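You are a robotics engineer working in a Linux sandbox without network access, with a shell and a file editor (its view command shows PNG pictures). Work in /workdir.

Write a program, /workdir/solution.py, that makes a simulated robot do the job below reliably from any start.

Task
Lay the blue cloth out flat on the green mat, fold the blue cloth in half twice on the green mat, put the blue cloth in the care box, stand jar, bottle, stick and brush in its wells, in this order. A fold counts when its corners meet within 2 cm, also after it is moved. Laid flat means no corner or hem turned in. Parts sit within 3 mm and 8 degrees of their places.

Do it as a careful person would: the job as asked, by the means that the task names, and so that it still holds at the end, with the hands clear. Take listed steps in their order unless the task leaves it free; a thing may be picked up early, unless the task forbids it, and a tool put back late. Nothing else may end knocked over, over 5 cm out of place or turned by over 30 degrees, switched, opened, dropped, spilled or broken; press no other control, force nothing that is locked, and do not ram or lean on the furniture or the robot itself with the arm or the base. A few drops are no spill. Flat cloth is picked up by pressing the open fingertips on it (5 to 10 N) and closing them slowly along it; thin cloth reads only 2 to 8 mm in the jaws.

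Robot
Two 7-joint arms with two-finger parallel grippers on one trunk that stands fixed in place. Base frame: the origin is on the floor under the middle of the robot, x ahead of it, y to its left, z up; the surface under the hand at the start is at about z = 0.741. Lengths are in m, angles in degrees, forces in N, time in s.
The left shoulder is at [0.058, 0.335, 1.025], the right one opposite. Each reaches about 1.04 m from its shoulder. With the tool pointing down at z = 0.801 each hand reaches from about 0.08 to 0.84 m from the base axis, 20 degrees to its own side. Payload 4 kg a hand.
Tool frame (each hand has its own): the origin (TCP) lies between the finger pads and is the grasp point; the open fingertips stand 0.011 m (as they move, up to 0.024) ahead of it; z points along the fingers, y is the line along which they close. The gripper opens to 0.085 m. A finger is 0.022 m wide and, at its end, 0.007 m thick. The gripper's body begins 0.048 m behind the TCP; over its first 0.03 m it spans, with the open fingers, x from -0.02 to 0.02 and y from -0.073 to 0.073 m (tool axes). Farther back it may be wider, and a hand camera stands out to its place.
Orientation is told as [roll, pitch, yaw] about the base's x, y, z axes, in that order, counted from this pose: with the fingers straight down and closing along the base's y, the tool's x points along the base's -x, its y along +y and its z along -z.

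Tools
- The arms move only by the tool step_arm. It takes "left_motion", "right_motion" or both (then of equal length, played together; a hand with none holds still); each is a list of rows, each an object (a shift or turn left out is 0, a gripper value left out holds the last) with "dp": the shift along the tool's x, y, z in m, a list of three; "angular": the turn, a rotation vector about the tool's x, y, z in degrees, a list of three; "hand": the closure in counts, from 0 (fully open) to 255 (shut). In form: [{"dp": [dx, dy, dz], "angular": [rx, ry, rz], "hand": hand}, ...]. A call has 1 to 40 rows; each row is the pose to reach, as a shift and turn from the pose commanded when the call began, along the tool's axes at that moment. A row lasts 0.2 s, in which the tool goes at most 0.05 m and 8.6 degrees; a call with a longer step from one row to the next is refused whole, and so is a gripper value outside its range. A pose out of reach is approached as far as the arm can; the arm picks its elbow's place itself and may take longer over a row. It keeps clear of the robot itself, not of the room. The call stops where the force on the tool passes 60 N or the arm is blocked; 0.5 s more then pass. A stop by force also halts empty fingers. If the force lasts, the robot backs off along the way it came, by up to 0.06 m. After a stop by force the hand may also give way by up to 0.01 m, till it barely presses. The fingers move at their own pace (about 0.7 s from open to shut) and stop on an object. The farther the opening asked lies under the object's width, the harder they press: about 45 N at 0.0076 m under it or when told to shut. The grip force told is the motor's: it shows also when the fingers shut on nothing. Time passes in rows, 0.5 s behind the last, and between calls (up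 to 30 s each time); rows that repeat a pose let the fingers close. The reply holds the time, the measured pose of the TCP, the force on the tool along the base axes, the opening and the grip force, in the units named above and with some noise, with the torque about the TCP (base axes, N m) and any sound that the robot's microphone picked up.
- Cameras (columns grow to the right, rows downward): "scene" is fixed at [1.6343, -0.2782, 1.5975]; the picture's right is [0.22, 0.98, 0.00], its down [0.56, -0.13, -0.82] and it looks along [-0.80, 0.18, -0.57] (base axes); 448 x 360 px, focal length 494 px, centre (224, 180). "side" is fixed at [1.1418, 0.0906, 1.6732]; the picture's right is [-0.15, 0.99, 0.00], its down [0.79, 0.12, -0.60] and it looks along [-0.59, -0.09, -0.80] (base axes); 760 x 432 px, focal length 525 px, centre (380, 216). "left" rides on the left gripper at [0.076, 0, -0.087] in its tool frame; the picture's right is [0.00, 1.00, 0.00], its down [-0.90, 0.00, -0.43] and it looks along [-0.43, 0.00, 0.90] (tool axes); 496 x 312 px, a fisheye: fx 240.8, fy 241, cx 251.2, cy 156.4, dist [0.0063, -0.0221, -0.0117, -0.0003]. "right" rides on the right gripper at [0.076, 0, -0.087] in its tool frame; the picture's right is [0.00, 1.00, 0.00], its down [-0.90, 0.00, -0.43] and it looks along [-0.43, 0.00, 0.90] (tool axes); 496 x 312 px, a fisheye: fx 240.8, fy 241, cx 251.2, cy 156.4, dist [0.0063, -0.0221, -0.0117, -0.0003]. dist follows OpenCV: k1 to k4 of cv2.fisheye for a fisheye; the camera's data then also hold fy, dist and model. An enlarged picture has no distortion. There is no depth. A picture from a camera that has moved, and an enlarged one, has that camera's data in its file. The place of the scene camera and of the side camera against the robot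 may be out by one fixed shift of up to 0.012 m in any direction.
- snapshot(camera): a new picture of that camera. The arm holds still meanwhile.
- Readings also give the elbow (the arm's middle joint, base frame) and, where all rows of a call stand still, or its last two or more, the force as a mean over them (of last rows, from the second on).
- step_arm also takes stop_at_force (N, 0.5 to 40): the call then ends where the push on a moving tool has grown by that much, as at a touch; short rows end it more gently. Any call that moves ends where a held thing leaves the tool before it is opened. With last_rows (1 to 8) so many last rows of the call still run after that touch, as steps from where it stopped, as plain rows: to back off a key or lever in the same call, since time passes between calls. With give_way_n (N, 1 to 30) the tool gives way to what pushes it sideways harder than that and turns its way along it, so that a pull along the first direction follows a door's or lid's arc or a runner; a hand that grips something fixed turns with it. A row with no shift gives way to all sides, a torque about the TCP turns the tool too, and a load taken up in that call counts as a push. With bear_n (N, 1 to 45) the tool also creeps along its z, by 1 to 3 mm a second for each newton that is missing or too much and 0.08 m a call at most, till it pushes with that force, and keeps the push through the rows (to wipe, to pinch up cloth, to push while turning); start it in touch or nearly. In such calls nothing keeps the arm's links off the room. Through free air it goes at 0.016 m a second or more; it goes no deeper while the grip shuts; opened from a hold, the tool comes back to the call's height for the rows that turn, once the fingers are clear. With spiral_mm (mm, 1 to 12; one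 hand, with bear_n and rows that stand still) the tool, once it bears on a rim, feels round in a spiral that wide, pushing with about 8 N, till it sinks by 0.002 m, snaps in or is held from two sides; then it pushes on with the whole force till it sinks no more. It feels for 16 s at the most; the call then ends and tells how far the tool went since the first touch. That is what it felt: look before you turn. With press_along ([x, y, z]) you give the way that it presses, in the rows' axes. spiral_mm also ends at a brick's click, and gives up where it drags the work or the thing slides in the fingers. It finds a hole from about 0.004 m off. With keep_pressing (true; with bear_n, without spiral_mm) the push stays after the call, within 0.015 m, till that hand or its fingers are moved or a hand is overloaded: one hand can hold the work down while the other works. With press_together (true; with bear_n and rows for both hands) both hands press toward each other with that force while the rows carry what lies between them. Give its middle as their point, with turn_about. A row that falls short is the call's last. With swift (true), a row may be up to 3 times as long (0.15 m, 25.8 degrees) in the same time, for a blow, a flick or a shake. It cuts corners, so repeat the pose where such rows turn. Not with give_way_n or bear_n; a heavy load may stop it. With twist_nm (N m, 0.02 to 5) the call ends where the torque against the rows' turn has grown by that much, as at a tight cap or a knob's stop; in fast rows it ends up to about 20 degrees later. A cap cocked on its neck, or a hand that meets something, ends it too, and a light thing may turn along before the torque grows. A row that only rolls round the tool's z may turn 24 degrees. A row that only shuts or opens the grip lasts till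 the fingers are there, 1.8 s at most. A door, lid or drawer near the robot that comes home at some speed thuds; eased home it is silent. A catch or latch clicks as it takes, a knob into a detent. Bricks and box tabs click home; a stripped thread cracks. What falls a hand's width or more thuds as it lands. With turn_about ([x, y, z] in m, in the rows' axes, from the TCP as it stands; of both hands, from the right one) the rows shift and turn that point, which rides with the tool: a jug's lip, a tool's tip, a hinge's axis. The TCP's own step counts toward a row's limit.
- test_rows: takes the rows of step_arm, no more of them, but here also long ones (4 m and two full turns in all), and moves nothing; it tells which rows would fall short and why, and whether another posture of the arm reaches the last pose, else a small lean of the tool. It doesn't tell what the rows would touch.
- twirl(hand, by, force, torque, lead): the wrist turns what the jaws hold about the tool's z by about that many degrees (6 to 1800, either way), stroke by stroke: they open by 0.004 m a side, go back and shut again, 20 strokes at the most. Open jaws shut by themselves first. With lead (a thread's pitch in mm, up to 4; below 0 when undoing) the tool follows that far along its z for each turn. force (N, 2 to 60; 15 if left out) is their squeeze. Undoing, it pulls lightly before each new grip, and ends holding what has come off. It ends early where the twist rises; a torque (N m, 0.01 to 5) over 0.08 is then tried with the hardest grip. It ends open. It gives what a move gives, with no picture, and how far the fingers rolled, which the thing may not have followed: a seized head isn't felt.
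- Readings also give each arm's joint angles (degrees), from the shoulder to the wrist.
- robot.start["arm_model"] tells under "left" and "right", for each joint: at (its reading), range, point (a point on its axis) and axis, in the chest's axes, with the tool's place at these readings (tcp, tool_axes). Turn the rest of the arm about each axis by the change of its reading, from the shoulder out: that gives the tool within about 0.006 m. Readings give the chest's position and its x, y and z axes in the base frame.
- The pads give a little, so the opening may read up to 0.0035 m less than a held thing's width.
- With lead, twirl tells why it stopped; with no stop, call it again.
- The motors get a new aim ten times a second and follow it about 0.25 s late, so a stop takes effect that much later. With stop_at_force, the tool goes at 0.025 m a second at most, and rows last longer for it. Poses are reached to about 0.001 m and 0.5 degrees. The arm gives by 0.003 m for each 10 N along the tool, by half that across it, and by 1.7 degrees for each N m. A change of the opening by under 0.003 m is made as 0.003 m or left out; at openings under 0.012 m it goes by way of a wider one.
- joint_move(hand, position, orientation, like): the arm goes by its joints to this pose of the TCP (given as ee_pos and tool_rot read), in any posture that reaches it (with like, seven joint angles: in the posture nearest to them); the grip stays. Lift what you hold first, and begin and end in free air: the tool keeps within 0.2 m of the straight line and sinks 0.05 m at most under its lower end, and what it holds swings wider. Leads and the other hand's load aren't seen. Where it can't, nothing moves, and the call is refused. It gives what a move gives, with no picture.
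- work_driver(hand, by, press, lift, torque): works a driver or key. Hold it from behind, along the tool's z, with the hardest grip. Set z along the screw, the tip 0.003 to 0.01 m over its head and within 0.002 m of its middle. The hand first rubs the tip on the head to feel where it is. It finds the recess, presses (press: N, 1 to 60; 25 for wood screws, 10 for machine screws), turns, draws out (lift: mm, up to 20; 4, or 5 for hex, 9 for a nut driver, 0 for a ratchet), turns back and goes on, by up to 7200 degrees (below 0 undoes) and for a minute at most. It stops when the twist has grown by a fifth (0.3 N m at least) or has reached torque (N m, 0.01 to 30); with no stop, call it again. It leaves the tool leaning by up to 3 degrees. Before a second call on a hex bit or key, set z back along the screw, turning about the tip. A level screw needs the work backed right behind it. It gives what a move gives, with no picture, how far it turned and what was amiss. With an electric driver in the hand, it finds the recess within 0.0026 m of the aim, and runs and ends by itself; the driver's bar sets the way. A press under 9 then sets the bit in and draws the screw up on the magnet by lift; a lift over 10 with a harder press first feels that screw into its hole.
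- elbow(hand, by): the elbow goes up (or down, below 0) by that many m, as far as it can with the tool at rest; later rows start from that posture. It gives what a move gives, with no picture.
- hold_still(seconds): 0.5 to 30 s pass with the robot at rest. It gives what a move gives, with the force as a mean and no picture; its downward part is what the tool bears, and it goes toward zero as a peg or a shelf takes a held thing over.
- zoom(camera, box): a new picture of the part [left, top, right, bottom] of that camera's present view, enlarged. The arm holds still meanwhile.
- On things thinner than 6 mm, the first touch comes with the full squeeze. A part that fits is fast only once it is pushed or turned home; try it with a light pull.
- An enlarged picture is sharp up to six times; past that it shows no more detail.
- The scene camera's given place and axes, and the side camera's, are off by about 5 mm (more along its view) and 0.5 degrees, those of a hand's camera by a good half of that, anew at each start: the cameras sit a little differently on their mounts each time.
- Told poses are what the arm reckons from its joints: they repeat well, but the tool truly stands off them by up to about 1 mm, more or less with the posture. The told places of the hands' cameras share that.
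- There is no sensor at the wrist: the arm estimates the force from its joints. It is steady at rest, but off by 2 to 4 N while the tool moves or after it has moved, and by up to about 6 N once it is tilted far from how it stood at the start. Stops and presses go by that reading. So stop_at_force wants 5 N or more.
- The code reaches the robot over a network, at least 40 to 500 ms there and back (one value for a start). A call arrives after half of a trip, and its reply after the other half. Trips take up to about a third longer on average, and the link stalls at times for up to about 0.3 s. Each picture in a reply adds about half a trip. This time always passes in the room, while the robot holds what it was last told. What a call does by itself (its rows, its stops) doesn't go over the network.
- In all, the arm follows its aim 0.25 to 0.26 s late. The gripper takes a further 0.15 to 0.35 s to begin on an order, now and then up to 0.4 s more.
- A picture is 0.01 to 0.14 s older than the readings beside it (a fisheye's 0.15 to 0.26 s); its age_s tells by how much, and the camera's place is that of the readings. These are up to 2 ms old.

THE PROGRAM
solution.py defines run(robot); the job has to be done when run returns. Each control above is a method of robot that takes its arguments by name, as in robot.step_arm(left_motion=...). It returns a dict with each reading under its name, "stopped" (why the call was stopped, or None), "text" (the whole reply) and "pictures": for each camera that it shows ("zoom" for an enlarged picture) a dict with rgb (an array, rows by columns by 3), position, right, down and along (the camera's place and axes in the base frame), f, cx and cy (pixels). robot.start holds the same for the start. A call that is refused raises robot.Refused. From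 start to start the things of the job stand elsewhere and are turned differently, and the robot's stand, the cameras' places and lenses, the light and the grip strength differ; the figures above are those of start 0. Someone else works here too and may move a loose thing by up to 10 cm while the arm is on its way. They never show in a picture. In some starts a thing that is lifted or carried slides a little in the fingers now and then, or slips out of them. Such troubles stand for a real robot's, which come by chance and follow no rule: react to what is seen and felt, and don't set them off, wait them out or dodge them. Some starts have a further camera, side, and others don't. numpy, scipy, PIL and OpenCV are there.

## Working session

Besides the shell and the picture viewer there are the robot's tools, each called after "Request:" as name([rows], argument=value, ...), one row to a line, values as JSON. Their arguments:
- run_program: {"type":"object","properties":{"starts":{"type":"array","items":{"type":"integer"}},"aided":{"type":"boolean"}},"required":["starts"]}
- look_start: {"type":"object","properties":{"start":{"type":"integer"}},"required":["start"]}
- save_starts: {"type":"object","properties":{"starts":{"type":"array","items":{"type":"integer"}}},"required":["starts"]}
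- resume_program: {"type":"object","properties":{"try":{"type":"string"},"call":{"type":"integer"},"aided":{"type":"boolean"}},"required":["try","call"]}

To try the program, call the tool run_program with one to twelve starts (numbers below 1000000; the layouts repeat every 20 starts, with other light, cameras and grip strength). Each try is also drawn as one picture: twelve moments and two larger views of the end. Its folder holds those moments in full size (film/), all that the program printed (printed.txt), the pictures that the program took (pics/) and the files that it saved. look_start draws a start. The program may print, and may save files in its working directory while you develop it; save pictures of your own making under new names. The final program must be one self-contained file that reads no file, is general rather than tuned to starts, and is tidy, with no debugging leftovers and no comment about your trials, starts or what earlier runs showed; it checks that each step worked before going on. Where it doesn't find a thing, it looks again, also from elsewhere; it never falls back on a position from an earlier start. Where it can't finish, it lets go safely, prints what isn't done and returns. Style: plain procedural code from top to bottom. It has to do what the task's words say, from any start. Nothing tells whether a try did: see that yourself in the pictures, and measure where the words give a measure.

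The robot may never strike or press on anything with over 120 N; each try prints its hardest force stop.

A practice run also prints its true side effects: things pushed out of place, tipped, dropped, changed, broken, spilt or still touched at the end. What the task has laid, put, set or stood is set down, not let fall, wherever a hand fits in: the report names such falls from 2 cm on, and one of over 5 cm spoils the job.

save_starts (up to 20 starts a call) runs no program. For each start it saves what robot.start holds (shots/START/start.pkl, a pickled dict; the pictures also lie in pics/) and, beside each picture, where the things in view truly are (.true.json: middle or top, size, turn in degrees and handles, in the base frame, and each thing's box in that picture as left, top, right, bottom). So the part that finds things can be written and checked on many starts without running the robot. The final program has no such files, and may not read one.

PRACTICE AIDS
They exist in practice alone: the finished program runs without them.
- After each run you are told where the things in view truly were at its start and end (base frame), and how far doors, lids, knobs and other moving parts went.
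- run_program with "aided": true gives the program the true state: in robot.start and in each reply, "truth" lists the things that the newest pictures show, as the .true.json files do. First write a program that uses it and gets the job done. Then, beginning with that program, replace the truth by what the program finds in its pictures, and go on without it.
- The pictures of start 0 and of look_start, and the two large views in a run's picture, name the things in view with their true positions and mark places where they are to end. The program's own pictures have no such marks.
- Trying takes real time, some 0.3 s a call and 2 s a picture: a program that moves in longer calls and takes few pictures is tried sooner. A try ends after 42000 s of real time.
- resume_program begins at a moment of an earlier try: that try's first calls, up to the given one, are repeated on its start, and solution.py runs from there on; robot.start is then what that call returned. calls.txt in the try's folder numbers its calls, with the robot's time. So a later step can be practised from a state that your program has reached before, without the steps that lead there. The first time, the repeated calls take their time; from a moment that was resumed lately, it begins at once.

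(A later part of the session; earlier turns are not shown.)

```bash
cd /workdir; mkdir -p tmp; cat > tmp/mont.py <<'E'
import pickle, json, numpy as np, cv2
for half in (0,1):
    ims=[]
    for i in range(half*10,half*10+10):
        s=pickle.load(open(f'shots/{i}/start.pkl','rb'))
        im=s['pictures']['scene']['rgb'][:,:,::-1].copy()
        cv2.putText(im,f"{i} {'side' if 'side' in s['pictures'] else ''}",(5,20),0,0.7,(0,255,255),2)
        ims.append(cv2.resize(im,(448,360)))
    ims+= [np.zeros_like(ims[0])]*2
    cv2.imwrite(f'tmp/m{half}.png',np.vstack([np.hstack(ims[r*4:r*4+4]) for r in range(3)]))
for i in range(20):
    s=pickle.load(open(f'shots/{i}/start.pkl','rb'))
    t=json.load(open(f'shots/{i}/pics/000_scene.true.json'))
    print('---',i,s['left_ee_pos'],s['right_ee_pos'],s['left_tool_rot'],s['right_tool_rot'],s['chest position'],{k:v['rgb'].shape[:2] for k,v in s['pictures'].items()}, s['pictures']['scene']['position'])
    for th in t['things']:
        print('   ',{k:v for k,v in th.items() if k not in('box','corners')})
E
python3 tmp/mont.py
```

```text
--- 0 [0.4671, 0.2784, 1.0412] [0.4552, -0.0656, 1.0771] [0.0, -0.1, 0.0] [0.0, 0.0, 0.0] [0.0, -0.0, 1.0248] {'scene': (360, 448), 'right': (312, 496), 'left': (312, 496), 'side': (432, 760)} [ 1.6343 -0.2782  1.5975]
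    {'name': 'blue cloth', 'centre': [0.78, 0.292, 0.759], 'top_z': 0.802, 'own_corners': [[0.661, 0.288, 0.741], [0.763, 0.268, 0.741], [0.91, 0.366, 0.741], [0.758, 0.218, 0.741]], 'lies_open': 0.27}
    {'name': 'green mat', 'top': [0.61, 0.0, 0.741], 'size': [0.42, 0.42], 'yaw': -90.0}
    {'name': 'care box', 'top': [0.615, -0.345, 0.746], 'size': [0.2, 0.201], 'yaw': -90.0}
    {'name': 'polish jar', 'centre': [0.505, 0.228, 0.764], 'size': [0.044, 0.044, 0.046], 'yaw': 25.0, 'tilt': 2, 'foot_top_z': [0.74, 0.787]}
    {'name': 'dip bottle', 'centre': [0.521, 0.35, 0.777], 'size': [0.03, 0.03, 0.074], 'yaw': 100.0, 'tilt': 0, 'foot_top_z': [0.74, 0.814]}
    {'name': 'rouge stick', 'centre': [0.405, 0.465, 0.769], 'size': [0.025, 0.025, 0.058], 'yaw': -119.0, 'tilt': 0, 'foot_top_z': [0.74, 0.798]}
    {'name': 'dusting brush', 'centre': [0.518, 0.285, 0.777], 'size': [0.02, 0.02, 0.074], 'yaw': -69.0, 'tilt': 0, 'foot_top_z': [0.74, 0.814]}
    {'name': 'walnut care box', 'centre': [0.58, -0.345, 0.755], 'size': [0.214, 0.286, 0.03], 'yaw': -90.0, 'tilt': 0, 'foot_top_z': [0.74, 0.77]}
--- 1 [0.4773, 0.4061, 1.067] [0.5381, -0.079, 0.9876] [-0.1, 0.0, 0.1] [0.1, -0.1, -0.1] [0.0, -0.0, 1.0249] {'scene': (360, 448), 'right': (312, 496), 'left': (312, 496), 'side': (432, 760)} [ 1.0238 -0.2773  1.7113]
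    {'name': 'blue cloth', 'centre': [0.753, 0.34, 0.758], 'top_z': 0.797, 'own_corners': [[0.637, 0.357, 0.741], [0.737, 0.341, 0.741], [0.877, 0.406, 0.741], [0.726, 0.272, 0.741]], 'lies_open': 0.26}
    {'name': 'green mat', 'top': [0.61, 0.05, 0.741], 'size': [0.42, 0.42], 'yaw': -90.0}
    {'name': 'care box', 'top': [0.615, -0.295, 0.746], 'size': [0.2, 0.201], 'yaw': -90.0}
    {'name': 'polish jar', 'centre': [0.519, 0.359, 0.763], 'size': [0.044, 0.044, 0.046], 'yaw': 53.0, 'tilt': 0, 'foot_top_z': [0.74, 0.785]}
    {'name': 'dip bottle', 'centre': [0.66, 0.492, 0.777], 'size': [0.03, 0.03, 0.074], 'yaw': -113.0, 'tilt': 0, 'foot_top_z': [0.74, 0.814]}
    {'name': 'rouge stick', 'centre': [0.456, 0.497, 0.769], 'size': [0.025, 0.025, 0.058], 'yaw': 116.0, 'tilt': 0, 'foot_top_z': [0.74, 0.798]}
    {'name': 'dusting brush', 'centre': [0.512, 0.42, 0.777], 'size': [0.02, 0.02, 0.074], 'yaw': 12.0, 'tilt': 0, 'foot_top_z': [0.74, 0.814]}
    {'name': 'walnut care box', 'centre': [0.58, -0.295, 0.755], 'size': [0.214, 0.286, 0.03], 'yaw': -90.0, 'tilt': 0, 'foot_top_z': [0.74, 0.77]}
--- 2 [0.4893, 0.2373, 0.9839] [0.4395, -0.1357, 1.0843] [0.0, 0.0, 0.0] [-0.1, 0.0, -0.1] [0.0, 0.0, 1.0247] {'scene': (360, 448), 'right': (312, 496), 'left': (312, 496), 'side': (432, 760)} [ 1.1213 -0.5042  1.9774]
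    {'name': 'blue cloth', 'centre': [0.689, 0.198, 0.759], 'top_z': 0.802, 'own_corners': [[0.575, 0.231, 0.741], [0.663, 0.201, 0.74], [0.843, 0.229, 0.741], [0.653, 0.122, 0.741]], 'lies_open': 0.28}
    {'name': 'green mat', 'top': [0.56, -0.1, 0.741], 'size': [0.42, 0.42], 'yaw': -90.0}
    {'name': 'care box', 'top': [0.565, -0.445, 0.746], 'size': [0.2, 0.201], 'yaw': -90.0}
    {'name': 'polish jar', 'centre': [0.515, 0.188, 0.763], 'size': [0.044, 0.044, 0.046], 'yaw': 91.0, 'tilt': 0, 'foot_top_z': [0.74, 0.785]}
    {'name': 'dip bottle', 'centre': [0.401, 0.339, 0.777], 'size': [0.03, 0.03, 0.074], 'yaw': 24.0, 'tilt': 0, 'foot_top_z': [0.74, 0.814]}
    {'name': 'rouge stick', 'centre': [0.5, 0.245, 0.769], 'size': [0.025, 0.025, 0.058], 'yaw': 130.0, 'tilt': 0, 'foot_top_z': [0.74, 0.798]}
    {'name': 'dusting brush', 'centre': [0.446, 0.227, 0.777], 'size': [0.02, 0.02, 0.074], 'yaw': -143.0, 'tilt': 0, 'foot_top_z': [0.74, 0.814]}
--- 3 [0.462, 0.2864, 1.0904] [0.4381, -0.1397, 1.0818] [0.0, 0.0, 0.0] [0.0, 0.0, 0.0] [0.0001, 0.0001, 1.0248] {'scene': (360, 448), 'right': (312, 496), 'left': (312, 496), 'side': (432, 760)} [ 0.9666 -0.3994  1.6685]
    {'name': 'blue cloth', 'centre': [0.662, 0.196, 0.76], 'top_z': 0.805, 'own_corners': [[0.535, 0.237, 0.743], [0.641, 0.211, 0.741], [0.783, 0.225, 0.741], [0.626, 0.105, 0.742]], 'lies_open': 0.28}
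    {'name': 'green mat', 'top': [0.56, -0.05, 0.741], 'size': [0.42, 0.42], 'yaw': -90.0}
    {'name': 'care box', 'top': [0.565, -0.395, 0.746], 'size': [0.2, 0.201], 'yaw': -90.0}
    {'name': 'polish jar', 'centre': [0.419, 0.383, 0.763], 'size': [0.044, 0.044, 0.046], 'yaw': 174.0, 'tilt': 0, 'foot_top_z': [0.74, 0.785]}
    {'name': 'dip bottle', 'centre': [0.533, 0.378, 0.777], 'size': [0.03, 0.03, 0.074], 'yaw': 17.0, 'tilt': 0, 'foot_top_z': [0.74, 0.814]}
    {'name': 'rouge stick', 'centre': [0.445, 0.229, 0.769], 'size': [0.025, 0.025, 0.058], 'yaw': 25.0, 'tilt': 0, 'foot_top_z': [0.74, 0.798]}
    {'name': 'dusting brush', 'centre': [0.377, 0.237, 0.777], 'size': [0.02, 0.02, 0.074], 'yaw': -53.0, 'tilt': 0, 'foot_top_z': [0.74, 0.814]}
    {'name': 'walnut care box', 'centre': [0.53, -0.395, 0.755], 'size': [0.214, 0.286, 0.03], 'yaw': -90.0, 'tilt': 0, 'foot_top_z': [0.74, 0.77]}
--- 4 [0.493, 0.228, 1.0393] [0.5267, -0.1328, 1.009] [0.0, 0.0, -0.1] [0.0, 0.0, 0.0] [0.0001, -0.0001, 1.0249] {'scene': (360, 448), 'right': (312, 496), 'left': (312, 496), 'side': (432, 760)} [ 1.1855 -0.041   1.6145]
    {'name': 'blue cloth', 'centre': [0.75, 0.194, 0.758], 'top_z': 0.801, 'own_corners': [[0.632, 0.23, 0.741], [0.715, 0.162, 0.741], [0.896, 0.226, 0.741], [0.72, 0.146, 0.741]], 'lies_open': 0.27}
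    {'name': 'green mat', 'top': [0.61, -0.1, 0.741], 'size': [0.42, 0.42], 'yaw': -90.0}
    {'name': 'care box', 'top': [0.615, -0.445, 0.746], 'size': [0.2, 0.201], 'yaw': -90.0}
    {'name': 'polish jar', 'centre': [0.516, 0.341, 0.763], 'size': [0.044, 0.044, 0.046], 'yaw': 37.0, 'tilt': 0, 'foot_top_z': [0.74, 0.785]}
    {'name': 'dip bottle', 'centre': [0.445, 0.187, 0.777], 'size': [0.03, 0.03, 0.074], 'yaw': -8.0, 'tilt': 0, 'foot_top_z': [0.74, 0.814]}
    {'name': 'rouge stick', 'centre': [0.426, 0.27, 0.769], 'size': [0.025, 0.025, 0.058], 'yaw': -152.0, 'tilt': 0, 'foot_top_z': [0.74, 0.798]}
    {'name': 'dusting brush', 'centre': [0.559, 0.205, 0.777], 'size': [0.02, 0.02, 0.074], 'yaw': 16.0, 'tilt': 0, 'foot_top_z': [0.74, 0.814]}
    {'name': 'walnut care box', 'centre': [0.58, -0.445, 0.755], 'size': [0.214, 0.286, 0.03], 'yaw': -90.0, 'tilt': 0, 'foot_top_z': [0.74, 0.77]}
--- 5 [0.5468, 0.3061, 0.9938] [0.5066, -0.1964, 1.0434] [0.0, 0.1, 0.1] [0.0, 0.0, 0.0] [0.0, -0.0001, 1.0248] {'scene': (360, 448), 'right': (312, 496), 'left': (312, 496), 'side': (432, 760)} [ 1.5035 -0.3563  1.5796]
    {'name': 'blue cloth', 'centre': [0.675, 0.167, 0.761], 'top_z': 0.809, 'own_corners': [[0.562, 0.206, 0.741], [0.654, 0.179, 0.74], [0.805, 0.167, 0.741], [0.638, 0.085, 0.742]], 'lies_open': 0.28}
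    {'name': 'green mat', 'top': [0.51, -0.1, 0.741], 'size': [0.42, 0.42], 'yaw': -90.0}
    {'name': 'care box', 'top': [0.515, -0.445, 0.746], 'size': [0.2, 0.201], 'yaw': -90.0}
    {'name': 'polish jar', 'centre': [0.404, 0.166, 0.763], 'size': [0.044, 0.044, 0.046], 'yaw': -88.0, 'tilt': 0, 'foot_top_z': [0.74, 0.785]}
    {'name': 'dip bottle', 'centre': [0.346, 0.23, 0.777], 'size': [0.03, 0.03, 0.074], 'yaw': 8.0, 'tilt': 0, 'foot_top_z': [0.74, 0.814]}
    {'name': 'rouge stick', 'centre': [0.535, 0.307, 0.769], 'size': [0.025, 0.025, 0.058], 'yaw': 68.0, 'tilt': 0, 'foot_top_z': [0.74, 0.798]}
    {'name': 'dusting brush', 'centre': [0.335, 0.286, 0.777], 'size': [0.02, 0.02, 0.074], 'yaw': -109.0, 'tilt': 0, 'foot_top_z': [0.74, 0.814]}
    {'name': 'walnut care box', 'centre': [0.48, -0.445, 0.755], 'size': [0.214, 0.286, 0.03], 'yaw': -90.0, 'tilt': 0, 'foot_top_z': [0.74, 0.77]}
--- 6 [0.5014, 0.2093, 1.0165] [0.497, -0.2208, 1.0499] [0.1, 0.0, 0.0] [0.0, -0.1, -0.1] [-0.0, -0.0001, 1.0246] {'scene': (360, 448), 'right': (312, 496), 'left': (312, 496), 'side': (432, 760)} [ 1.0815 -0.5131  1.5224]
    {'name': 'blue cloth', 'centre': [0.674, 0.183, 0.755], 'top_z': 0.792, 'own_corners': [[0.549, 0.17, 0.743], [0.65, 0.178, 0.741], [0.818, 0.254, 0.741], [0.642, 0.12, 0.741]], 'lies_open': 0.27}
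    {'name': 'green mat', 'top': [0.56, -0.1, 0.741], 'size': [0.42, 0.42], 'yaw': -90.0}
    {'name': 'care box', 'top': [0.565, -0.445, 0.746], 'size': [0.2, 0.201], 'yaw': -90.0}
    {'name': 'polish jar', 'centre': [0.378, 0.197, 0.763], 'size': [0.044, 0.044, 0.046], 'yaw': -167.0, 'tilt': 0, 'foot_top_z': [0.74, 0.785]}
    {'name': 'dip bottle', 'centre': [0.388, 0.259, 0.777], 'size': [0.03, 0.03, 0.074], 'yaw': -66.0, 'tilt': 0, 'foot_top_z': [0.74, 0.814]}
    {'name': 'rouge stick', 'centre': [0.548, 0.151, 0.769], 'size': [0.025, 0.025, 0.058], 'yaw': 75.0, 'tilt': 0, 'foot_top_z': [0.74, 0.798]}
    {'name': 'dusting brush', 'centre': [0.593, 0.341, 0.777], 'size': [0.02, 0.02, 0.074], 'yaw': 109.0, 'tilt': 0, 'foot_top_z': [0.74, 0.814]}
    {'name': 'walnut care box', 'centre': [0.53, -0.445, 0.755], 'size': [0.214, 0.286, 0.03], 'yaw': -90.0, 'tilt': 0, 'foot_top_z': [0.74, 0.77]}
--- 7 [0.5199, 0.3502, 1.0041] [0.4386, -0.1382, 1.087] [0.0, 0.0, -0.1] [0.0, 0.0, 0.0] [-0.0002, 0.0, 1.0252] {'scene': (360, 448), 'right': (312, 496), 'left': (312, 496), 'side': (432, 760)} [ 1.2557 -0.0232  1.5544]
    {'name': 'blue cloth', 'centre': [0.707, 0.236, 0.76], 'top_z': 0.805, 'own_corners': [[0.594, 0.257, 0.741], [0.676, 0.227, 0.74], [0.841, 0.278, 0.741], [0.679, 0.177, 0.741]], 'lies_open': 0.24}
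    {'name': 'green mat', 'top': [0.61, -0.05, 0.741], 'size': [0.42, 0.42], 'yaw': -90.0}
    {'name': 'care box', 'top': [0.615, -0.395, 0.746], 'size': [0.2, 0.201], 'yaw': -90.0}
    {'name': 'polish jar', 'centre': [0.455, 0.283, 0.763], 'size': [0.044, 0.044, 0.046], 'yaw': -108.0, 'tilt': 0, 'foot_top_z': [0.74, 0.785]}
    {'name': 'dip bottle', 'centre': [0.606, 0.359, 0.777], 'size': [0.03, 0.03, 0.074], 'yaw': -47.0, 'tilt': 0, 'foot_top_z': [0.74, 0.814]}
    {'name': 'rouge stick', 'centre': [0.669, 0.375, 0.769], 'size': [0.025, 0.025, 0.058], 'yaw': -21.0, 'tilt': 0, 'foot_top_z': [0.74, 0.798]}
    {'name': 'dusting brush', 'centre': [0.575, 0.298, 0.777], 'size': [0.02, 0.02, 0.074], 'yaw': 87.0, 'tilt': 0, 'foot_top_z': [0.74, 0.814]}
    {'name': 'walnut care box', 'centre': [0.58, -0.395, 0.755], 'size': [0.214, 0.286, 0.03], 'yaw': -90.0, 'tilt': 0, 'foot_top_z': [0.74, 0.77]}
--- 8 [0.5122, 0.1815, 1.0138] [0.4791, -0.2573, 1.038] [0.0, 0.0, 0.1] [0.1, 0.0, -0.1] [0.0001, -0.0001, 1.0248] {'scene': (360, 448), 'right': (312, 496), 'left': (312, 496), 'side': (432, 760)} [0.9214 0.4782 1.4255]
    {'name': 'blue cloth', 'centre': [0.659, 0.123, 0.759], 'top_z': 0.796, 'own_corners': [[0.548, 0.148, 0.741], [0.644, 0.109, 0.741], [0.791, 0.177, 0.741], [0.623, 0.043, 0.742]], 'lies_open': 0.29}
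    {'name': 'green mat', 'top': [0.51, -0.15, 0.741], 'size': [0.42, 0.42], 'yaw': -90.0}
    {'name': 'care box', 'top': [0.515, -0.495, 0.746], 'size': [0.2, 0.201], 'yaw': -90.0}
    {'name': 'polish jar', 'centre': [0.332, 0.242, 0.763], 'size': [0.044, 0.044, 0.046], 'yaw': 135.0, 'tilt': 0, 'foot_top_z': [0.74, 0.785]}
    {'name': 'dip bottle', 'centre': [0.407, 0.249, 0.777], 'size': [0.03, 0.03, 0.074], 'yaw': -65.0, 'tilt': 0, 'foot_top_z': [0.74, 0.814]}
    {'name': 'rouge stick', 'centre': [0.376, 0.109, 0.769], 'size': [0.025, 0.025, 0.058], 'yaw': 44.0, 'tilt': 0, 'foot_top_z': [0.74, 0.798]}
    {'name': 'dusting brush', 'centre': [0.351, 0.154, 0.777], 'size': [0.02, 0.02, 0.074], 'yaw': -10.0, 'tilt': 0, 'foot_top_z': [0.74, 0.814]}
    {'name': 'walnut care box', 'centre': [0.48, -0.495, 0.755], 'size': [0.214, 0.286, 0.03], 'yaw': -90.0, 'tilt': 0, 'foot_top_z': [0.74, 0.77]}
--- 9 [0.5069, 0.1951, 1.0419] [0.4265, -0.1708, 1.0691] [0.0, 0.0, -0.1] [0.0, 0.0, 0.0] [0.0002, 0.0001, 1.025] {'scene': (360, 448), 'right': (312, 496), 'left': (312, 496), 'side': (432, 760)} [ 1.1763 -0.563   1.4992]
    {'name': 'blue cloth', 'centre': [0.734, 0.141, 0.758], 'top_z': 0.794, 'own_corners': [[0.625, 0.186, 0.741], [0.713, 0.167, 0.74], [0.871, 0.123, 0.741], [0.707, 0.061, 0.743]], 'lies_open': 0.24}
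    {'name': 'green mat', 'top': [0.61, -0.15, 0.741], 'size': [0.42, 0.42], 'yaw': -90.0}
    {'name': 'care box', 'top': [0.615, -0.495, 0.746], 'size': [0.2, 0.201], 'yaw': -90.0}
    {'name': 'polish jar', 'centre': [0.52, 0.123, 0.763], 'size': [0.044, 0.044, 0.046], 'yaw': -129.0, 'tilt': 0, 'foot_top_z': [0.74, 0.785]}
    {'name': 'dip bottle', 'centre': [0.481, 0.258, 0.777], 'size': [0.03, 0.03, 0.074], 'yaw': 50.0, 'tilt': 0, 'foot_top_z': [0.74, 0.814]}
    {'name': 'rouge stick', 'centre': [0.434, 0.146, 0.769], 'size': [0.025, 0.025, 0.058], 'yaw': 85.0, 'tilt': 0, 'foot_top_z': [0.74, 0.798]}
    {'name': 'dusting brush', 'centre': [0.629, 0.244, 0.777], 'size': [0.02, 0.02, 0.074], 'yaw': 178.0, 'tilt': 0, 'foot_top_z': [0.74, 0.814]}
--- 10 [0.5288, 0.2254, 0.9889] [0.5215, -0.1513, 0.9995] [-0.1, 0.0, 0.0] [0.1, 0.0, 0.0] [0.0, -0.0001, 1.0248] {'scene': (360, 448), 'right': (312, 496), 'left': (312, 496), 'side': (432, 760)} [ 1.3206 -0.232   1.5692]
    {'name': 'blue cloth', 'centre': [0.833, 0.165, 0.76], 'top_z': 0.805, 'own_corners': [[0.727, 0.224, 0.741], [0.81, 0.17, 0.741], [0.972, 0.124, 0.741], [0.776, 0.123, 0.741]], 'lies_open': 0.28}
    {'name': 'green mat', 'top': [0.71, -0.1, 0.741], 'size': [0.42, 0.42], 'yaw': -90.0}
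    {'name': 'care box', 'top': [0.715, -0.445, 0.746], 'size': [0.2, 0.201], 'yaw': -90.0}
    {'name': 'polish jar', 'centre': [0.667, 0.325, 0.763], 'size': [0.044, 0.044, 0.046], 'yaw': 136.0, 'tilt': 0, 'foot_top_z': [0.74, 0.785]}
    {'name': 'dip bottle', 'centre': [0.539, 0.364, 0.777], 'size': [0.03, 0.03, 0.074], 'yaw': -157.0, 'tilt': 0, 'foot_top_z': [0.74, 0.814]}
    {'name': 'rouge stick', 'centre': [0.6, 0.279, 0.769], 'size': [0.025, 0.025, 0.058], 'yaw': -126.0, 'tilt': 0, 'foot_top_z': [0.74, 0.798]}
    {'name': 'dusting brush', 'centre': [0.598, 0.155, 0.777], 'size': [0.02, 0.02, 0.074], 'yaw': 33.0, 'tilt': 0, 'foot_top_z': [0.74, 0.814]}
    {'name': 'walnut care box', 'centre': [0.68, -0.445, 0.755], 'size': [0.214, 0.286, 0.03], 'yaw': -90.0, 'tilt': 0, 'foot_top_z': [0.74, 0.77]}
--- 11 [0.485, 0.2447, 1.0745] [0.517, -0.1682, 1.0368] [0.0, 0.0, 0.0] [0.0, 0.0, -0.1] [0.0003, 0.0001, 1.0248] {'scene': (360, 448), 'right': (312, 496), 'left': (312, 496), 'side': (432, 760)} [ 1.5503 -0.3766  1.562 ]
    {'name': 'blue cloth', 'centre': [0.699, 0.183, 0.76], 'top_z': 0.797, 'own_corners': [[0.586, 0.22, 0.741], [0.677, 0.184, 0.741], [0.845, 0.2, 0.741], [0.656, 0.139, 0.743]], 'lies_open': 0.25}
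    {'name': 'green mat', 'top': [0.56, -0.05, 0.741], 'size': [0.42, 0.42], 'yaw': -90.0}
    {'name': 'care box', 'top': [0.565, -0.395, 0.746], 'size': [0.2, 0.201], 'yaw': -90.0}
    {'name': 'polish jar', 'centre': [0.408, 0.33, 0.763], 'size': [0.044, 0.044, 0.046], 'yaw': 129.0, 'tilt': 0, 'foot_top_z': [0.74, 0.785]}
    {'name': 'dip bottle', 'centre': [0.427, 0.212, 0.777], 'size': [0.03, 0.03, 0.074], 'yaw': 164.0, 'tilt': 0, 'foot_top_z': [0.74, 0.814]}
    {'name': 'rouge stick', 'centre': [0.569, 0.233, 0.769], 'size': [0.025, 0.025, 0.058], 'yaw': -92.0, 'tilt': 0, 'foot_top_z': [0.74, 0.798]}
    {'name': 'dusting brush', 'centre': [0.404, 0.267, 0.777], 'size': [0.02, 0.02, 0.074], 'yaw': 176.0, 'tilt': 0, 'foot_top_z': [0.74, 0.814]}
    {'name': 'walnut care box', 'centre': [0.53, -0.395, 0.755], 'size': [0.214, 0.286, 0.03], 'yaw': -90.0, 'tilt': 0, 'foot_top_z': [0.74, 0.77]}
--- 12 [0.5105, 0.3231, 1.0142] [0.4464, -0.1092, 1.0706] [0.2, 0.0, -0.2] [0.0, 0.0, 0.0] [-0.0001, -0.0001, 1.0247] {'scene': (360, 448), 'right': (312, 496), 'left': (312, 496), 'side': (432, 760)} [ 1.1946 -0.3     1.5371]
    {'name': 'blue cloth', 'centre': [0.713, 0.323, 0.759], 'top_z': 0.802, 'own_corners': [[0.598, 0.373, 0.741], [0.691, 0.337, 0.74], [0.861, 0.322, 0.741], [0.672, 0.295, 0.741]], 'lies_open': 0.27}
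    {'name': 'green mat', 'top': [0.61, 0.0, 0.741], 'size': [0.42, 0.42], 'yaw': -90.0}
    {'name': 'care box', 'top': [0.615, -0.345, 0.746], 'size': [0.2, 0.201], 'yaw': -90.0}
    {'name': 'polish jar', 'centre': [0.488, 0.265, 0.763], 'size': [0.044, 0.044, 0.046], 'yaw': -58.0, 'tilt': 0, 'foot_top_z': [0.74, 0.785]}
    {'name': 'dip bottle', 'centre': [0.478, 0.441, 0.777], 'size': [0.03, 0.03, 0.074], 'yaw': 162.0, 'tilt': 0, 'foot_top_z': [0.74, 0.814]}
    {'name': 'rouge stick', 'centre': [0.429, 0.347, 0.769], 'size': [0.025, 0.025, 0.058], 'yaw': -129.0, 'tilt': 0, 'foot_top_z': [0.74, 0.798]}
    {'name': 'dusting brush', 'centre': [0.505, 0.332, 0.777], 'size': [0.02, 0.02, 0.074], 'yaw': -176.0, 'tilt': 0, 'foot_top_z': [0.74, 0.814]}
    {'name': 'walnut care box', 'centre': [0.58, -0.345, 0.755], 'size': [0.214, 0.286, 0.03], 'yaw': -90.0, 'tilt': 0, 'foot_top_z': [0.74, 0.77]}
--- 13 [0.5148, 0.3344, 1.0374] [0.5235, -0.1442, 1.0009] [0.0, 0.0, -0.1] [0.0, -0.1, 0.0] [-0.0, -0.0, 1.0248] {'scene': (360, 448), 'right': (312, 496), 'left': (312, 496), 'side': (432, 760)} [ 1.3533 -0.054   1.4485]
    {'name': 'blue cloth', 'centre': [0.749, 0.252, 0.758], 'top_z': 0.798, 'own_corners': [[0.657, 0.335, 0.748], [0.724, 0.258, 0.74], [0.906, 0.21, 0.741], [0.673, 0.228, 0.744]], 'lies_open': 0.3}
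    {'name': 'green mat', 'top': [0.61, 0.0, 0.741], 'size': [0.42, 0.42], 'yaw': -90.0}
    {'name': 'care box', 'top': [0.615, -0.345, 0.746], 'size': [0.2, 0.201], 'yaw': -90.0}
    {'name': 'polish jar', 'centre': [0.689, 0.389, 0.763], 'size': [0.044, 0.044, 0.046], 'yaw': -101.0, 'tilt': 0, 'foot_top_z': [0.74, 0.785]}
    {'name': 'dip bottle', 'centre': [0.574, 0.256, 0.777], 'size': [0.03, 0.03, 0.074], 'yaw': 81.0, 'tilt': 0, 'foot_top_z': [0.74, 0.814]}
    {'name': 'rouge stick', 'centre': [0.492, 0.294, 0.769], 'size': [0.025, 0.025, 0.058], 'yaw': -165.0, 'tilt': 0, 'foot_top_z': [0.74, 0.798]}
    {'name': 'dusting brush', 'centre': [0.452, 0.439, 0.777], 'size': [0.02, 0.02, 0.074], 'yaw': 69.0, 'tilt': 0, 'foot_top_z': [0.74, 0.814]}
    {'name': 'walnut care box', 'centre': [0.58, -0.345, 0.755], 'size': [0.214, 0.286, 0.03], 'yaw': -90.0, 'tilt': 0, 'foot_top_z': [0.74, 0.77]}
--- 14 [0.5032, 0.2047, 1.0182] [0.498, -0.2177, 1.0576] [0.0, 0.1, 0.1] [0.0, -0.1, -0.1] [0.0001, -0.0, 1.0248] {'scene': (360, 448), 'right': (312, 496), 'left': (312, 496), 'side': (432, 760)} [0.5108 0.6667 1.3669]
    {'name': 'blue cloth', 'centre': [0.784, 0.129, 0.759], 'top_z': 0.798, 'own_corners': [[0.684, 0.187, 0.741], [0.757, 0.134, 0.741], [0.944, 0.111, 0.741], [0.74, 0.118, 0.755]], 'lies_open': 0.24}
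    {'name': 'green mat', 'top': [0.66, -0.1, 0.741], 'size': [0.42, 0.42], 'yaw': -90.0}
    {'name': 'care box', 'top': [0.665, -0.445, 0.746], 'size': [0.2, 0.201], 'yaw': -90.0}
    {'name': 'polish jar', 'centre': [0.49, 0.242, 0.763], 'size': [0.044, 0.044, 0.046], 'yaw': -56.0, 'tilt': 0, 'foot_top_z': [0.74, 0.785]}
    {'name': 'dip bottle', 'centre': [0.589, 0.166, 0.777], 'size': [0.03, 0.03, 0.074], 'yaw': 71.0, 'tilt': 0, 'foot_top_z': [0.74, 0.814]}
    {'name': 'rouge stick', 'centre': [0.728, 0.282, 0.769], 'size': [0.025, 0.025, 0.058], 'yaw': 176.0, 'tilt': 0, 'foot_top_z': [0.74, 0.798]}
    {'name': 'dusting brush', 'centre': [0.498, 0.157, 0.777], 'size': [0.02, 0.02, 0.074], 'yaw': 17.0, 'tilt': 0, 'foot_top_z': [0.74, 0.814]}
    {'name': 'walnut care box', 'centre': [0.63, -0.445, 0.755], 'size': [0.214, 0.286, 0.03], 'yaw': -90.0, 'tilt': 0, 'foot_top_z': [0.74, 0.77]}
--- 15 [0.5157, 0.3572, 1.0054] [0.3749, -0.0299, 1.0645] [0.0, 0.0, 0.0] [0.0, 0.0, 0.0] [-0.0001, -0.0001, 1.0248] {'scene': (360, 448), 'right': (312, 496), 'left': (312, 496), 'side': (432, 760)} [ 1.028  -0.2885  1.6419]
    {'name': 'blue cloth', 'centre': [0.669, 0.289, 0.757], 'top_z': 0.796, 'own_corners': [[0.546, 0.298, 0.741], [0.644, 0.286, 0.741], [0.816, 0.35, 0.741], [0.64, 0.222, 0.741]], 'lies_open': 0.27}
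    {'name': 'green mat', 'top': [0.51, 0.0, 0.741], 'size': [0.42, 0.42], 'yaw': -90.0}
    {'name': 'care box', 'top': [0.515, -0.345, 0.746], 'size': [0.2, 0.201], 'yaw': -90.0}
    {'name': 'polish jar', 'centre': [0.366, 0.422, 0.763], 'size': [0.044, 0.044, 0.046], 'yaw': 30.0, 'tilt': 0, 'foot_top_z': [0.74, 0.785]}
    {'name': 'dip bottle', 'centre': [0.473, 0.307, 0.777], 'size': [0.03, 0.03, 0.074], 'yaw': -124.0, 'tilt': 0, 'foot_top_z': [0.74, 0.814]}
    {'name': 'rouge stick', 'centre': [0.308, 0.346, 0.769], 'size': [0.025, 0.025, 0.058], 'yaw': -153.0, 'tilt': 0, 'foot_top_z': [0.74, 0.798]}
    {'name': 'dusting brush', 'centre': [0.321, 0.244, 0.777], 'size': [0.02, 0.02, 0.074], 'yaw': -41.0, 'tilt': 0, 'foot_top_z': [0.74, 0.814]}
--- 16 [0.5084, 0.3668, 1.0791] [0.5297, -0.1197, 0.9872] [0.0, 0.0, 0.0] [0.1, 0.0, 0.0] [-0.0, -0.0001, 1.0249] {'scene': (360, 448), 'right': (312, 496), 'left': (312, 496), 'side': (432, 760)} [ 1.5275 -0.3105  1.5869]
    {'name': 'blue cloth', 'centre': [0.63, 0.254, 0.762], 'top_z': 0.805, 'own_corners': [[0.535, 0.315, 0.741], [0.631, 0.268, 0.741], [0.769, 0.227, 0.741], [0.576, 0.26, 0.768]], 'lies_open': 0.21}
    {'name': 'green mat', 'top': [0.51, -0.05, 0.741], 'size': [0.42, 0.42], 'yaw': -90.0}
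    {'name': 'care box', 'top': [0.515, -0.395, 0.746], 'size': [0.2, 0.201], 'yaw': -90.0}
    {'name': 'polish jar', 'centre': [0.454, 0.294, 0.763], 'size': [0.044, 0.044, 0.046], 'yaw': -1.0, 'tilt': 0, 'foot_top_z': [0.74, 0.785]}
    {'name': 'dip bottle', 'centre': [0.498, 0.218, 0.777], 'size': [0.03, 0.03, 0.074], 'yaw': 175.0, 'tilt': 0, 'foot_top_z': [0.74, 0.814]}
    {'name': 'rouge stick', 'centre': [0.495, 0.349, 0.769], 'size': [0.025, 0.025, 0.058], 'yaw': 155.0, 'tilt': 0, 'foot_top_z': [0.74, 0.798]}
    {'name': 'dusting brush', 'centre': [0.365, 0.316, 0.777], 'size': [0.02, 0.02, 0.074], 'yaw': 23.0, 'tilt': 0, 'foot_top_z': [0.74, 0.814]}
    {'name': 'walnut care box', 'centre': [0.48, -0.395, 0.755], 'size': [0.214, 0.286, 0.03], 'yaw': -90.0, 'tilt': 0, 'foot_top_z': [0.74, 0.77]}
--- 17 [0.5353, 0.5282, 0.997] [0.4511, -0.0896, 1.0707] [0.0, 0.1, 0.0] [0.1, -0.1, -0.1] [-0.0002, 0.0, 1.0249] {'scene': (360, 448), 'right': (312, 496), 'left': (312, 496), 'side': (432, 760)} [1.1369 0.1272 1.6038]
    {'name': 'blue cloth', 'centre': [0.613, 0.265, 0.759], 'top_z': 0.796, 'own_corners': [[0.501, 0.291, 0.741], [0.598, 0.26, 0.741], [0.76, 0.239, 0.741], [0.581, 0.205, 0.742]], 'lies_open': 0.25}
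    {'name': 'green mat', 'top': [0.51, 0.0, 0.741], 'size': [0.42, 0.42], 'yaw': -90.0}
    {'name': 'care box', 'top': [0.515, -0.345, 0.746], 'size': [0.2, 0.201], 'yaw': -90.0}
    {'name': 'polish jar', 'centre': [0.437, 0.299, 0.763], 'size': [0.044, 0.044, 0.046], 'yaw': 124.0, 'tilt': 0, 'foot_top_z': [0.74, 0.785]}
    {'name': 'dip bottle', 'centre': [0.368, 0.442, 0.777], 'size': [0.03, 0.03, 0.074], 'yaw': 24.0, 'tilt': 0, 'foot_top_z': [0.74, 0.814]}
    {'name': 'rouge stick', 'centre': [0.33, 0.316, 0.769], 'size': [0.025, 0.025, 0.058], 'yaw': -4.0, 'tilt': 0, 'foot_top_z': [0.74, 0.798]}
    {'name': 'dusting brush', 'centre': [0.459, 0.394, 0.777], 'size': [0.02, 0.02, 0.074], 'yaw': 49.0, 'tilt': 0, 'foot_top_z': [0.74, 0.814]}
    {'name': 'walnut care box', 'centre': [0.48, -0.345, 0.755], 'size': [0.214, 0.286, 0.03], 'yaw': -90.0, 'tilt': 0, 'foot_top_z': [0.74, 0.77]}
--- 18 [0.4897, 0.2353, 1.0671] [0.4425, -0.1256, 1.0435] [0.0, 0.0, -0.1] [0.0, 0.0, 0.0] [0.0001, -0.0, 1.0247] {'scene': (360, 448), 'right': (312, 496), 'left': (312, 496), 'side': (432, 760)} [ 1.7036 -0.3914  2.0873]
    {'name': 'blue cloth', 'centre': [0.674, 0.253, 0.756], 'top_z': 0.797, 'own_corners': [[0.553, 0.274, 0.741], [0.65, 0.244, 0.741], [0.796, 0.306, 0.741], [0.668, 0.153, 0.741]], 'lies_open': 0.27}
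    {'name': 'green mat', 'top': [0.56, -0.1, 0.741], 'size': [0.42, 0.42], 'yaw': -90.0}
    {'name': 'care box', 'top': [0.565, -0.445, 0.746], 'size': [0.2, 0.201], 'yaw': -90.0}
    {'name': 'polish jar', 'centre': [0.523, 0.321, 0.763], 'size': [0.044, 0.044, 0.046], 'yaw': 146.0, 'tilt': 0, 'foot_top_z': [0.74, 0.785]}
    {'name': 'dip bottle', 'centre': [0.53, 0.16, 0.777], 'size': [0.03, 0.03, 0.074], 'yaw': 143.0, 'tilt': 0, 'foot_top_z': [0.74, 0.814]}
    {'name': 'rouge stick', 'centre': [0.449, 0.273, 0.769], 'size': [0.025, 0.025, 0.058], 'yaw': 174.0, 'tilt': 0, 'foot_top_z': [0.74, 0.798]}
    {'name': 'dusting brush', 'centre': [0.38, 0.194, 0.777], 'size': [0.02, 0.02, 0.074], 'yaw': -115.0, 'tilt': 0, 'foot_top_z': [0.74, 0.814]}
    {'name': 'walnut care box', 'centre': [0.53, -0.445, 0.755], 'size': [0.214, 0.286, 0.03], 'yaw': -90.0, 'tilt': 0, 'foot_top_z': [0.74, 0.77]}
--- 19 [0.4365, 0.3238, 1.0837] [0.3741, -0.0352, 1.059] [0.0, -0.2, -0.1] [0.0, -0.1, 0.2] [0.0, 0.0, 1.0247] {'scene': (360, 448), 'right': (312, 496), 'left': (312, 496), 'side': (432, 760)} [0.7308 0.7544 1.5078]
    {'name': 'blue cloth', 'centre': [0.799, 0.238, 0.756], 'top_z': 0.795, 'own_corners': [[0.698, 0.295, 0.741], [0.78, 0.246, 0.741], [0.955, 0.207, 0.741], [0.766, 0.155, 0.743]], 'lies_open': 0.25}
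    {'name': 'green mat', 'top': [0.66, 0.0, 0.741], 'size': [0.42, 0.42], 'yaw': -90.0}
    {'name': 'care box', 'top': [0.665, -0.345, 0.746], 'size': [0.2, 0.201], 'yaw': -90.0}
    {'name': 'polish jar', 'centre': [0.554, 0.43, 0.763], 'size': [0.044, 0.044, 0.046], 'yaw': -158.0, 'tilt': 0, 'foot_top_z': [0.74, 0.785]}
    {'name': 'dip bottle', 'centre': [0.68, 0.409, 0.777], 'size': [0.03, 0.03, 0.074], 'yaw': 107.0, 'tilt': 0, 'foot_top_z': [0.74, 0.814]}
    {'name': 'rouge stick', 'centre': [0.649, 0.263, 0.769], 'size': [0.025, 0.025, 0.058], 'yaw': 64.0, 'tilt': 0, 'foot_top_z': [0.74, 0.798]}
    {'name': 'dusting brush', 'centre': [0.485, 0.46, 0.777], 'size': [0.02, 0.02, 0.074], 'yaw': -1.0, 'tilt': 0, 'foot_top_z': [0.74, 0.814]}
```

View /workdir/tmp/m0.png

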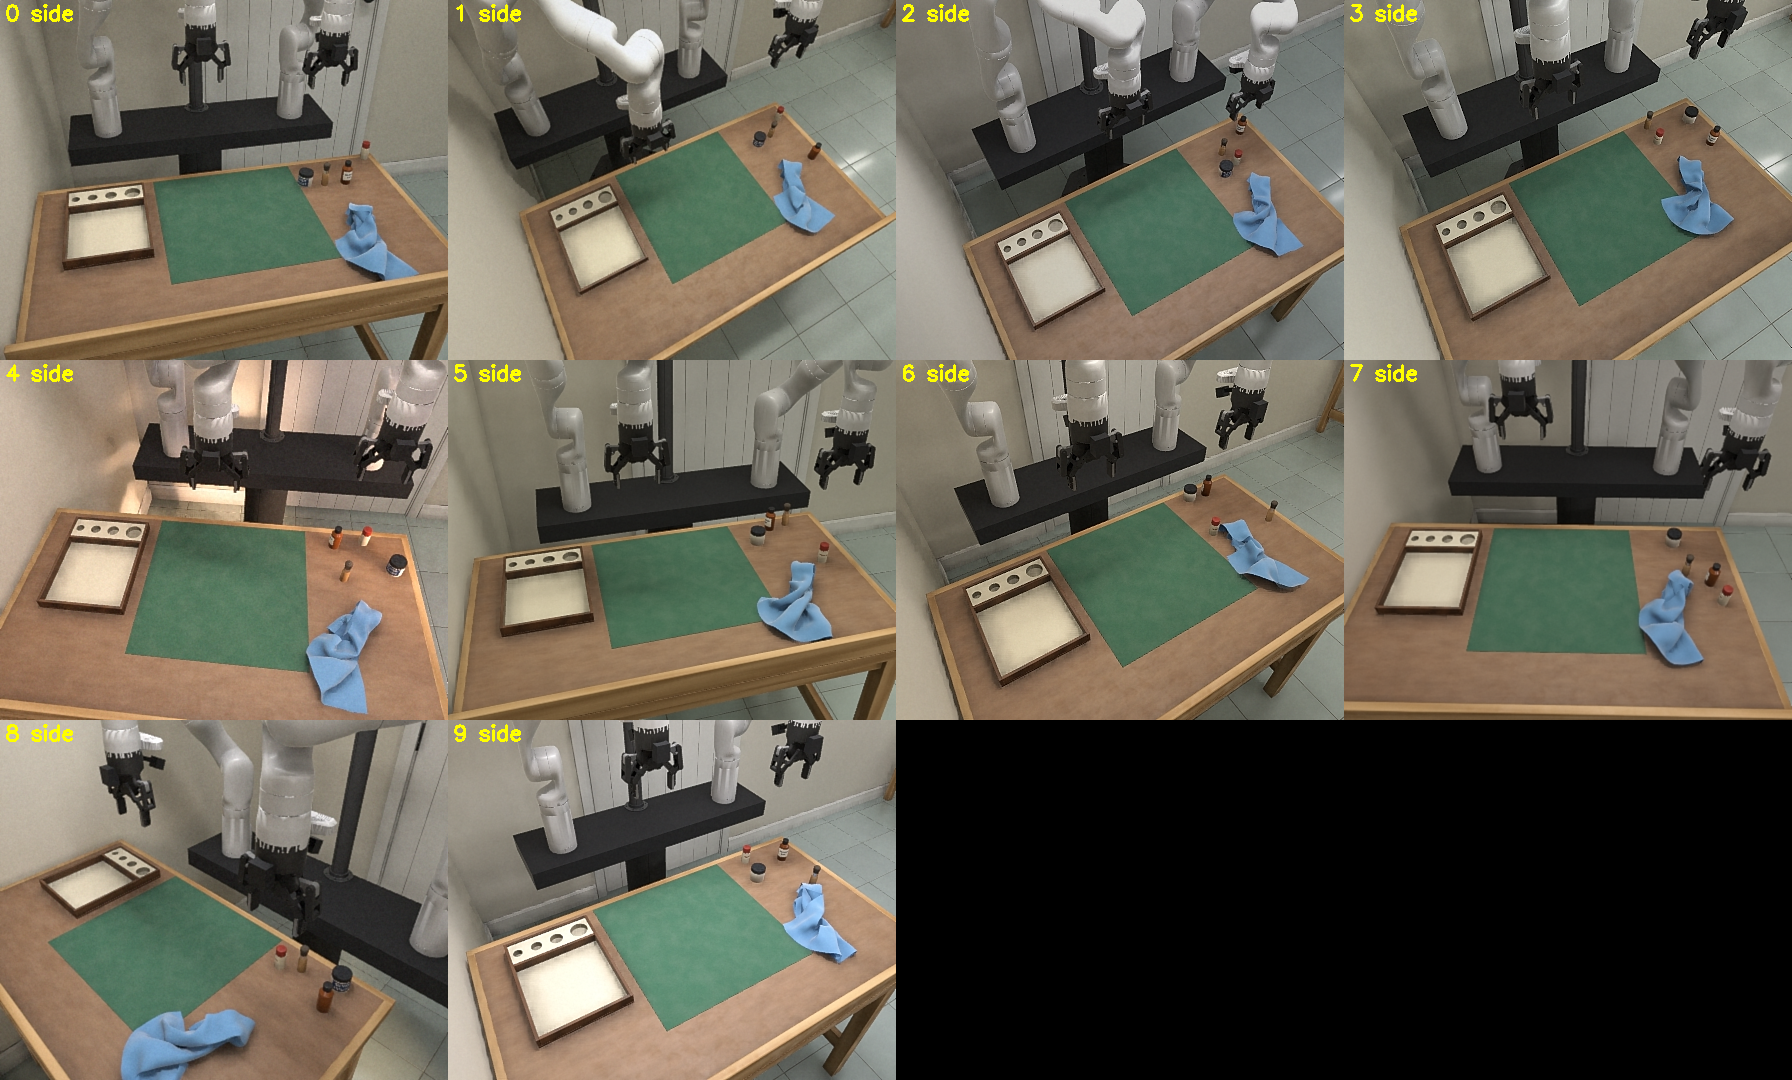

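View /workdir/tmp/m1.png

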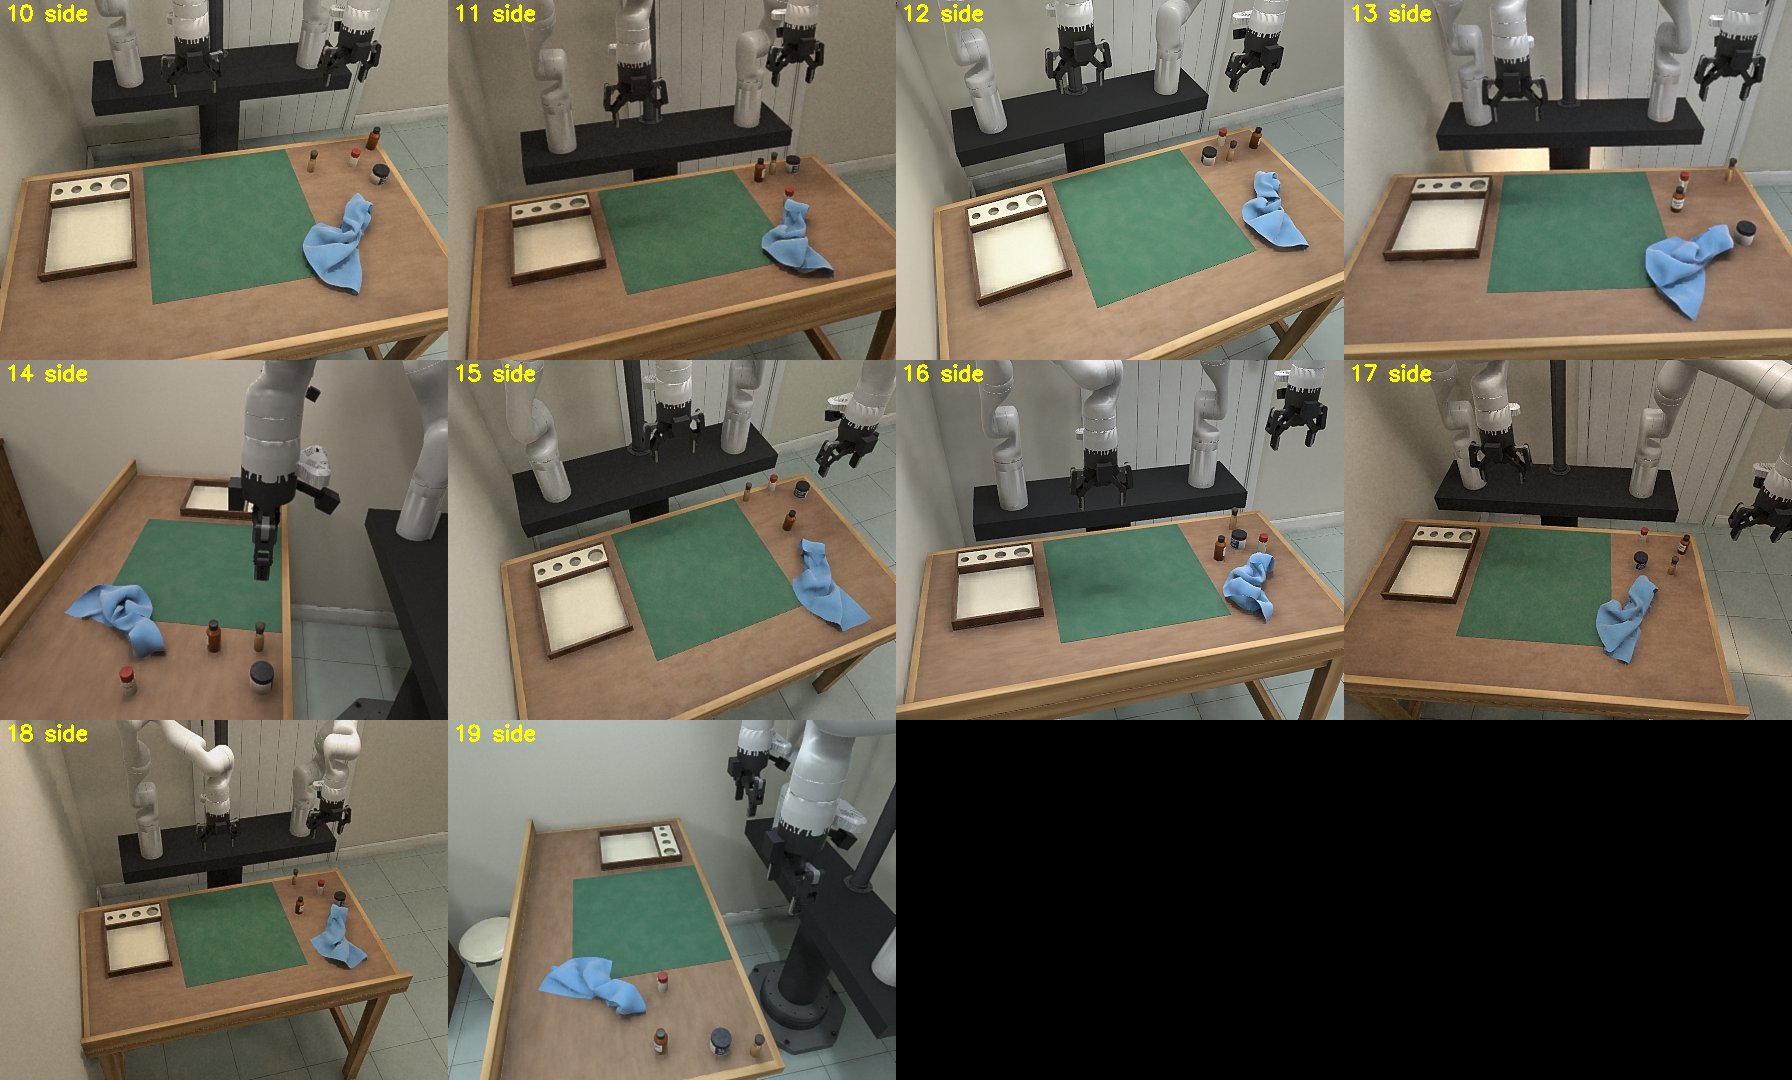

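```bash
cd /workdir; pip list 2>/dev/null; which gcc g++ cc; cat > solution.py <<'E'
import numpy as np, time
from scipy.spatial.transform import Rotation as Rot
R0=np.diag([-1.,1,-1])
def rot(rpy): return Rot.from_euler('xyz',rpy,degrees=True).as_matrix()@R0
def run(robot):
    st=robot.start
    print(st.keys())
    print(st.get('truth'))
    def rows(h,p,R):
        p0=np.array(st[h+'_ee_pos']);Ra=rot(st[h+'_tool_rot'])
        dp=Ra.T@(np.array(p)-p0); rv=Rot.from_matrix(Ra.T@R).as_rotvec(degrees=True)
        n=int(max(np.linalg.norm(dp)/0.04,np.linalg.norm(rv)/8))+1
        return [{'dp':list(dp*(i+1)/n),'angular':list(rv*(i+1)/n)} for i in range(n)]
    t=time.time()
    r=robot.step_arm(left_motion=rows('left',[0.70,0.29,1.0],rot([0,10,0]))); st=r
    print(time.time()-t, r['text'], list(r['pictures'].keys()), r.keys())
    t=time.time()
    r=robot.zoom(camera='left',box=[130,20,370,260]); print(time.time()-t,r['text'],{k:(v.shape if k=='rgb' else v) for k,v in r['pictures']['zoom'].items()})
    r=robot.snapshot(camera='left'); print(r['text'])
    r=robot.step_arm(left_motion=rows('left',[0.50,0.33,1.0],rot([0,10,0]))); st=r
    r=robot.zoom(camera='left',box=[130,20,370,220])
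    r=robot.step_arm(right_motion=rows('right',[0.5,-0.345,0.95],rot([0,10,0]))); st=r
    r=robot.zoom(camera='right',box=[130,20,370,220])
    r=robot.zoom(camera='scene',box=[290,135,380,195]);print({k:(v.shape if k=='rgb' else v) for k,v in r['pictures']['zoom'].items()})
    r=robot.zoom(camera='scene',box=[55,170,165,280]);print({k:(v.shape if k=='rgb' else v) for k,v in r['pictures']['zoom'].items()})
    r=robot.zoom(camera='side',box=[460,190,620,290]);print({k:(v.shape if k=='rgb' else v) for k,v in r['pictures']['zoom'].items()})
    r=robot.test_rows(left_motion=[{'dp':[-0.4,0,0.2]}]); print(r)
    r=robot.hold_still(seconds=1); print(r['text'])
E
```

```text
which: no gcc in (/usr/local/sbin:/usr/local/bin:/usr/sbin:/usr/bin:/sbin:/bin)
which: no g++ in (/usr/local/sbin:/usr/local/bin:/usr/sbin:/usr/bin:/sbin:/bin)
which: no cc in (/usr/local/sbin:/usr/local/bin:/usr/sbin:/usr/bin:/sbin:/bin)
```

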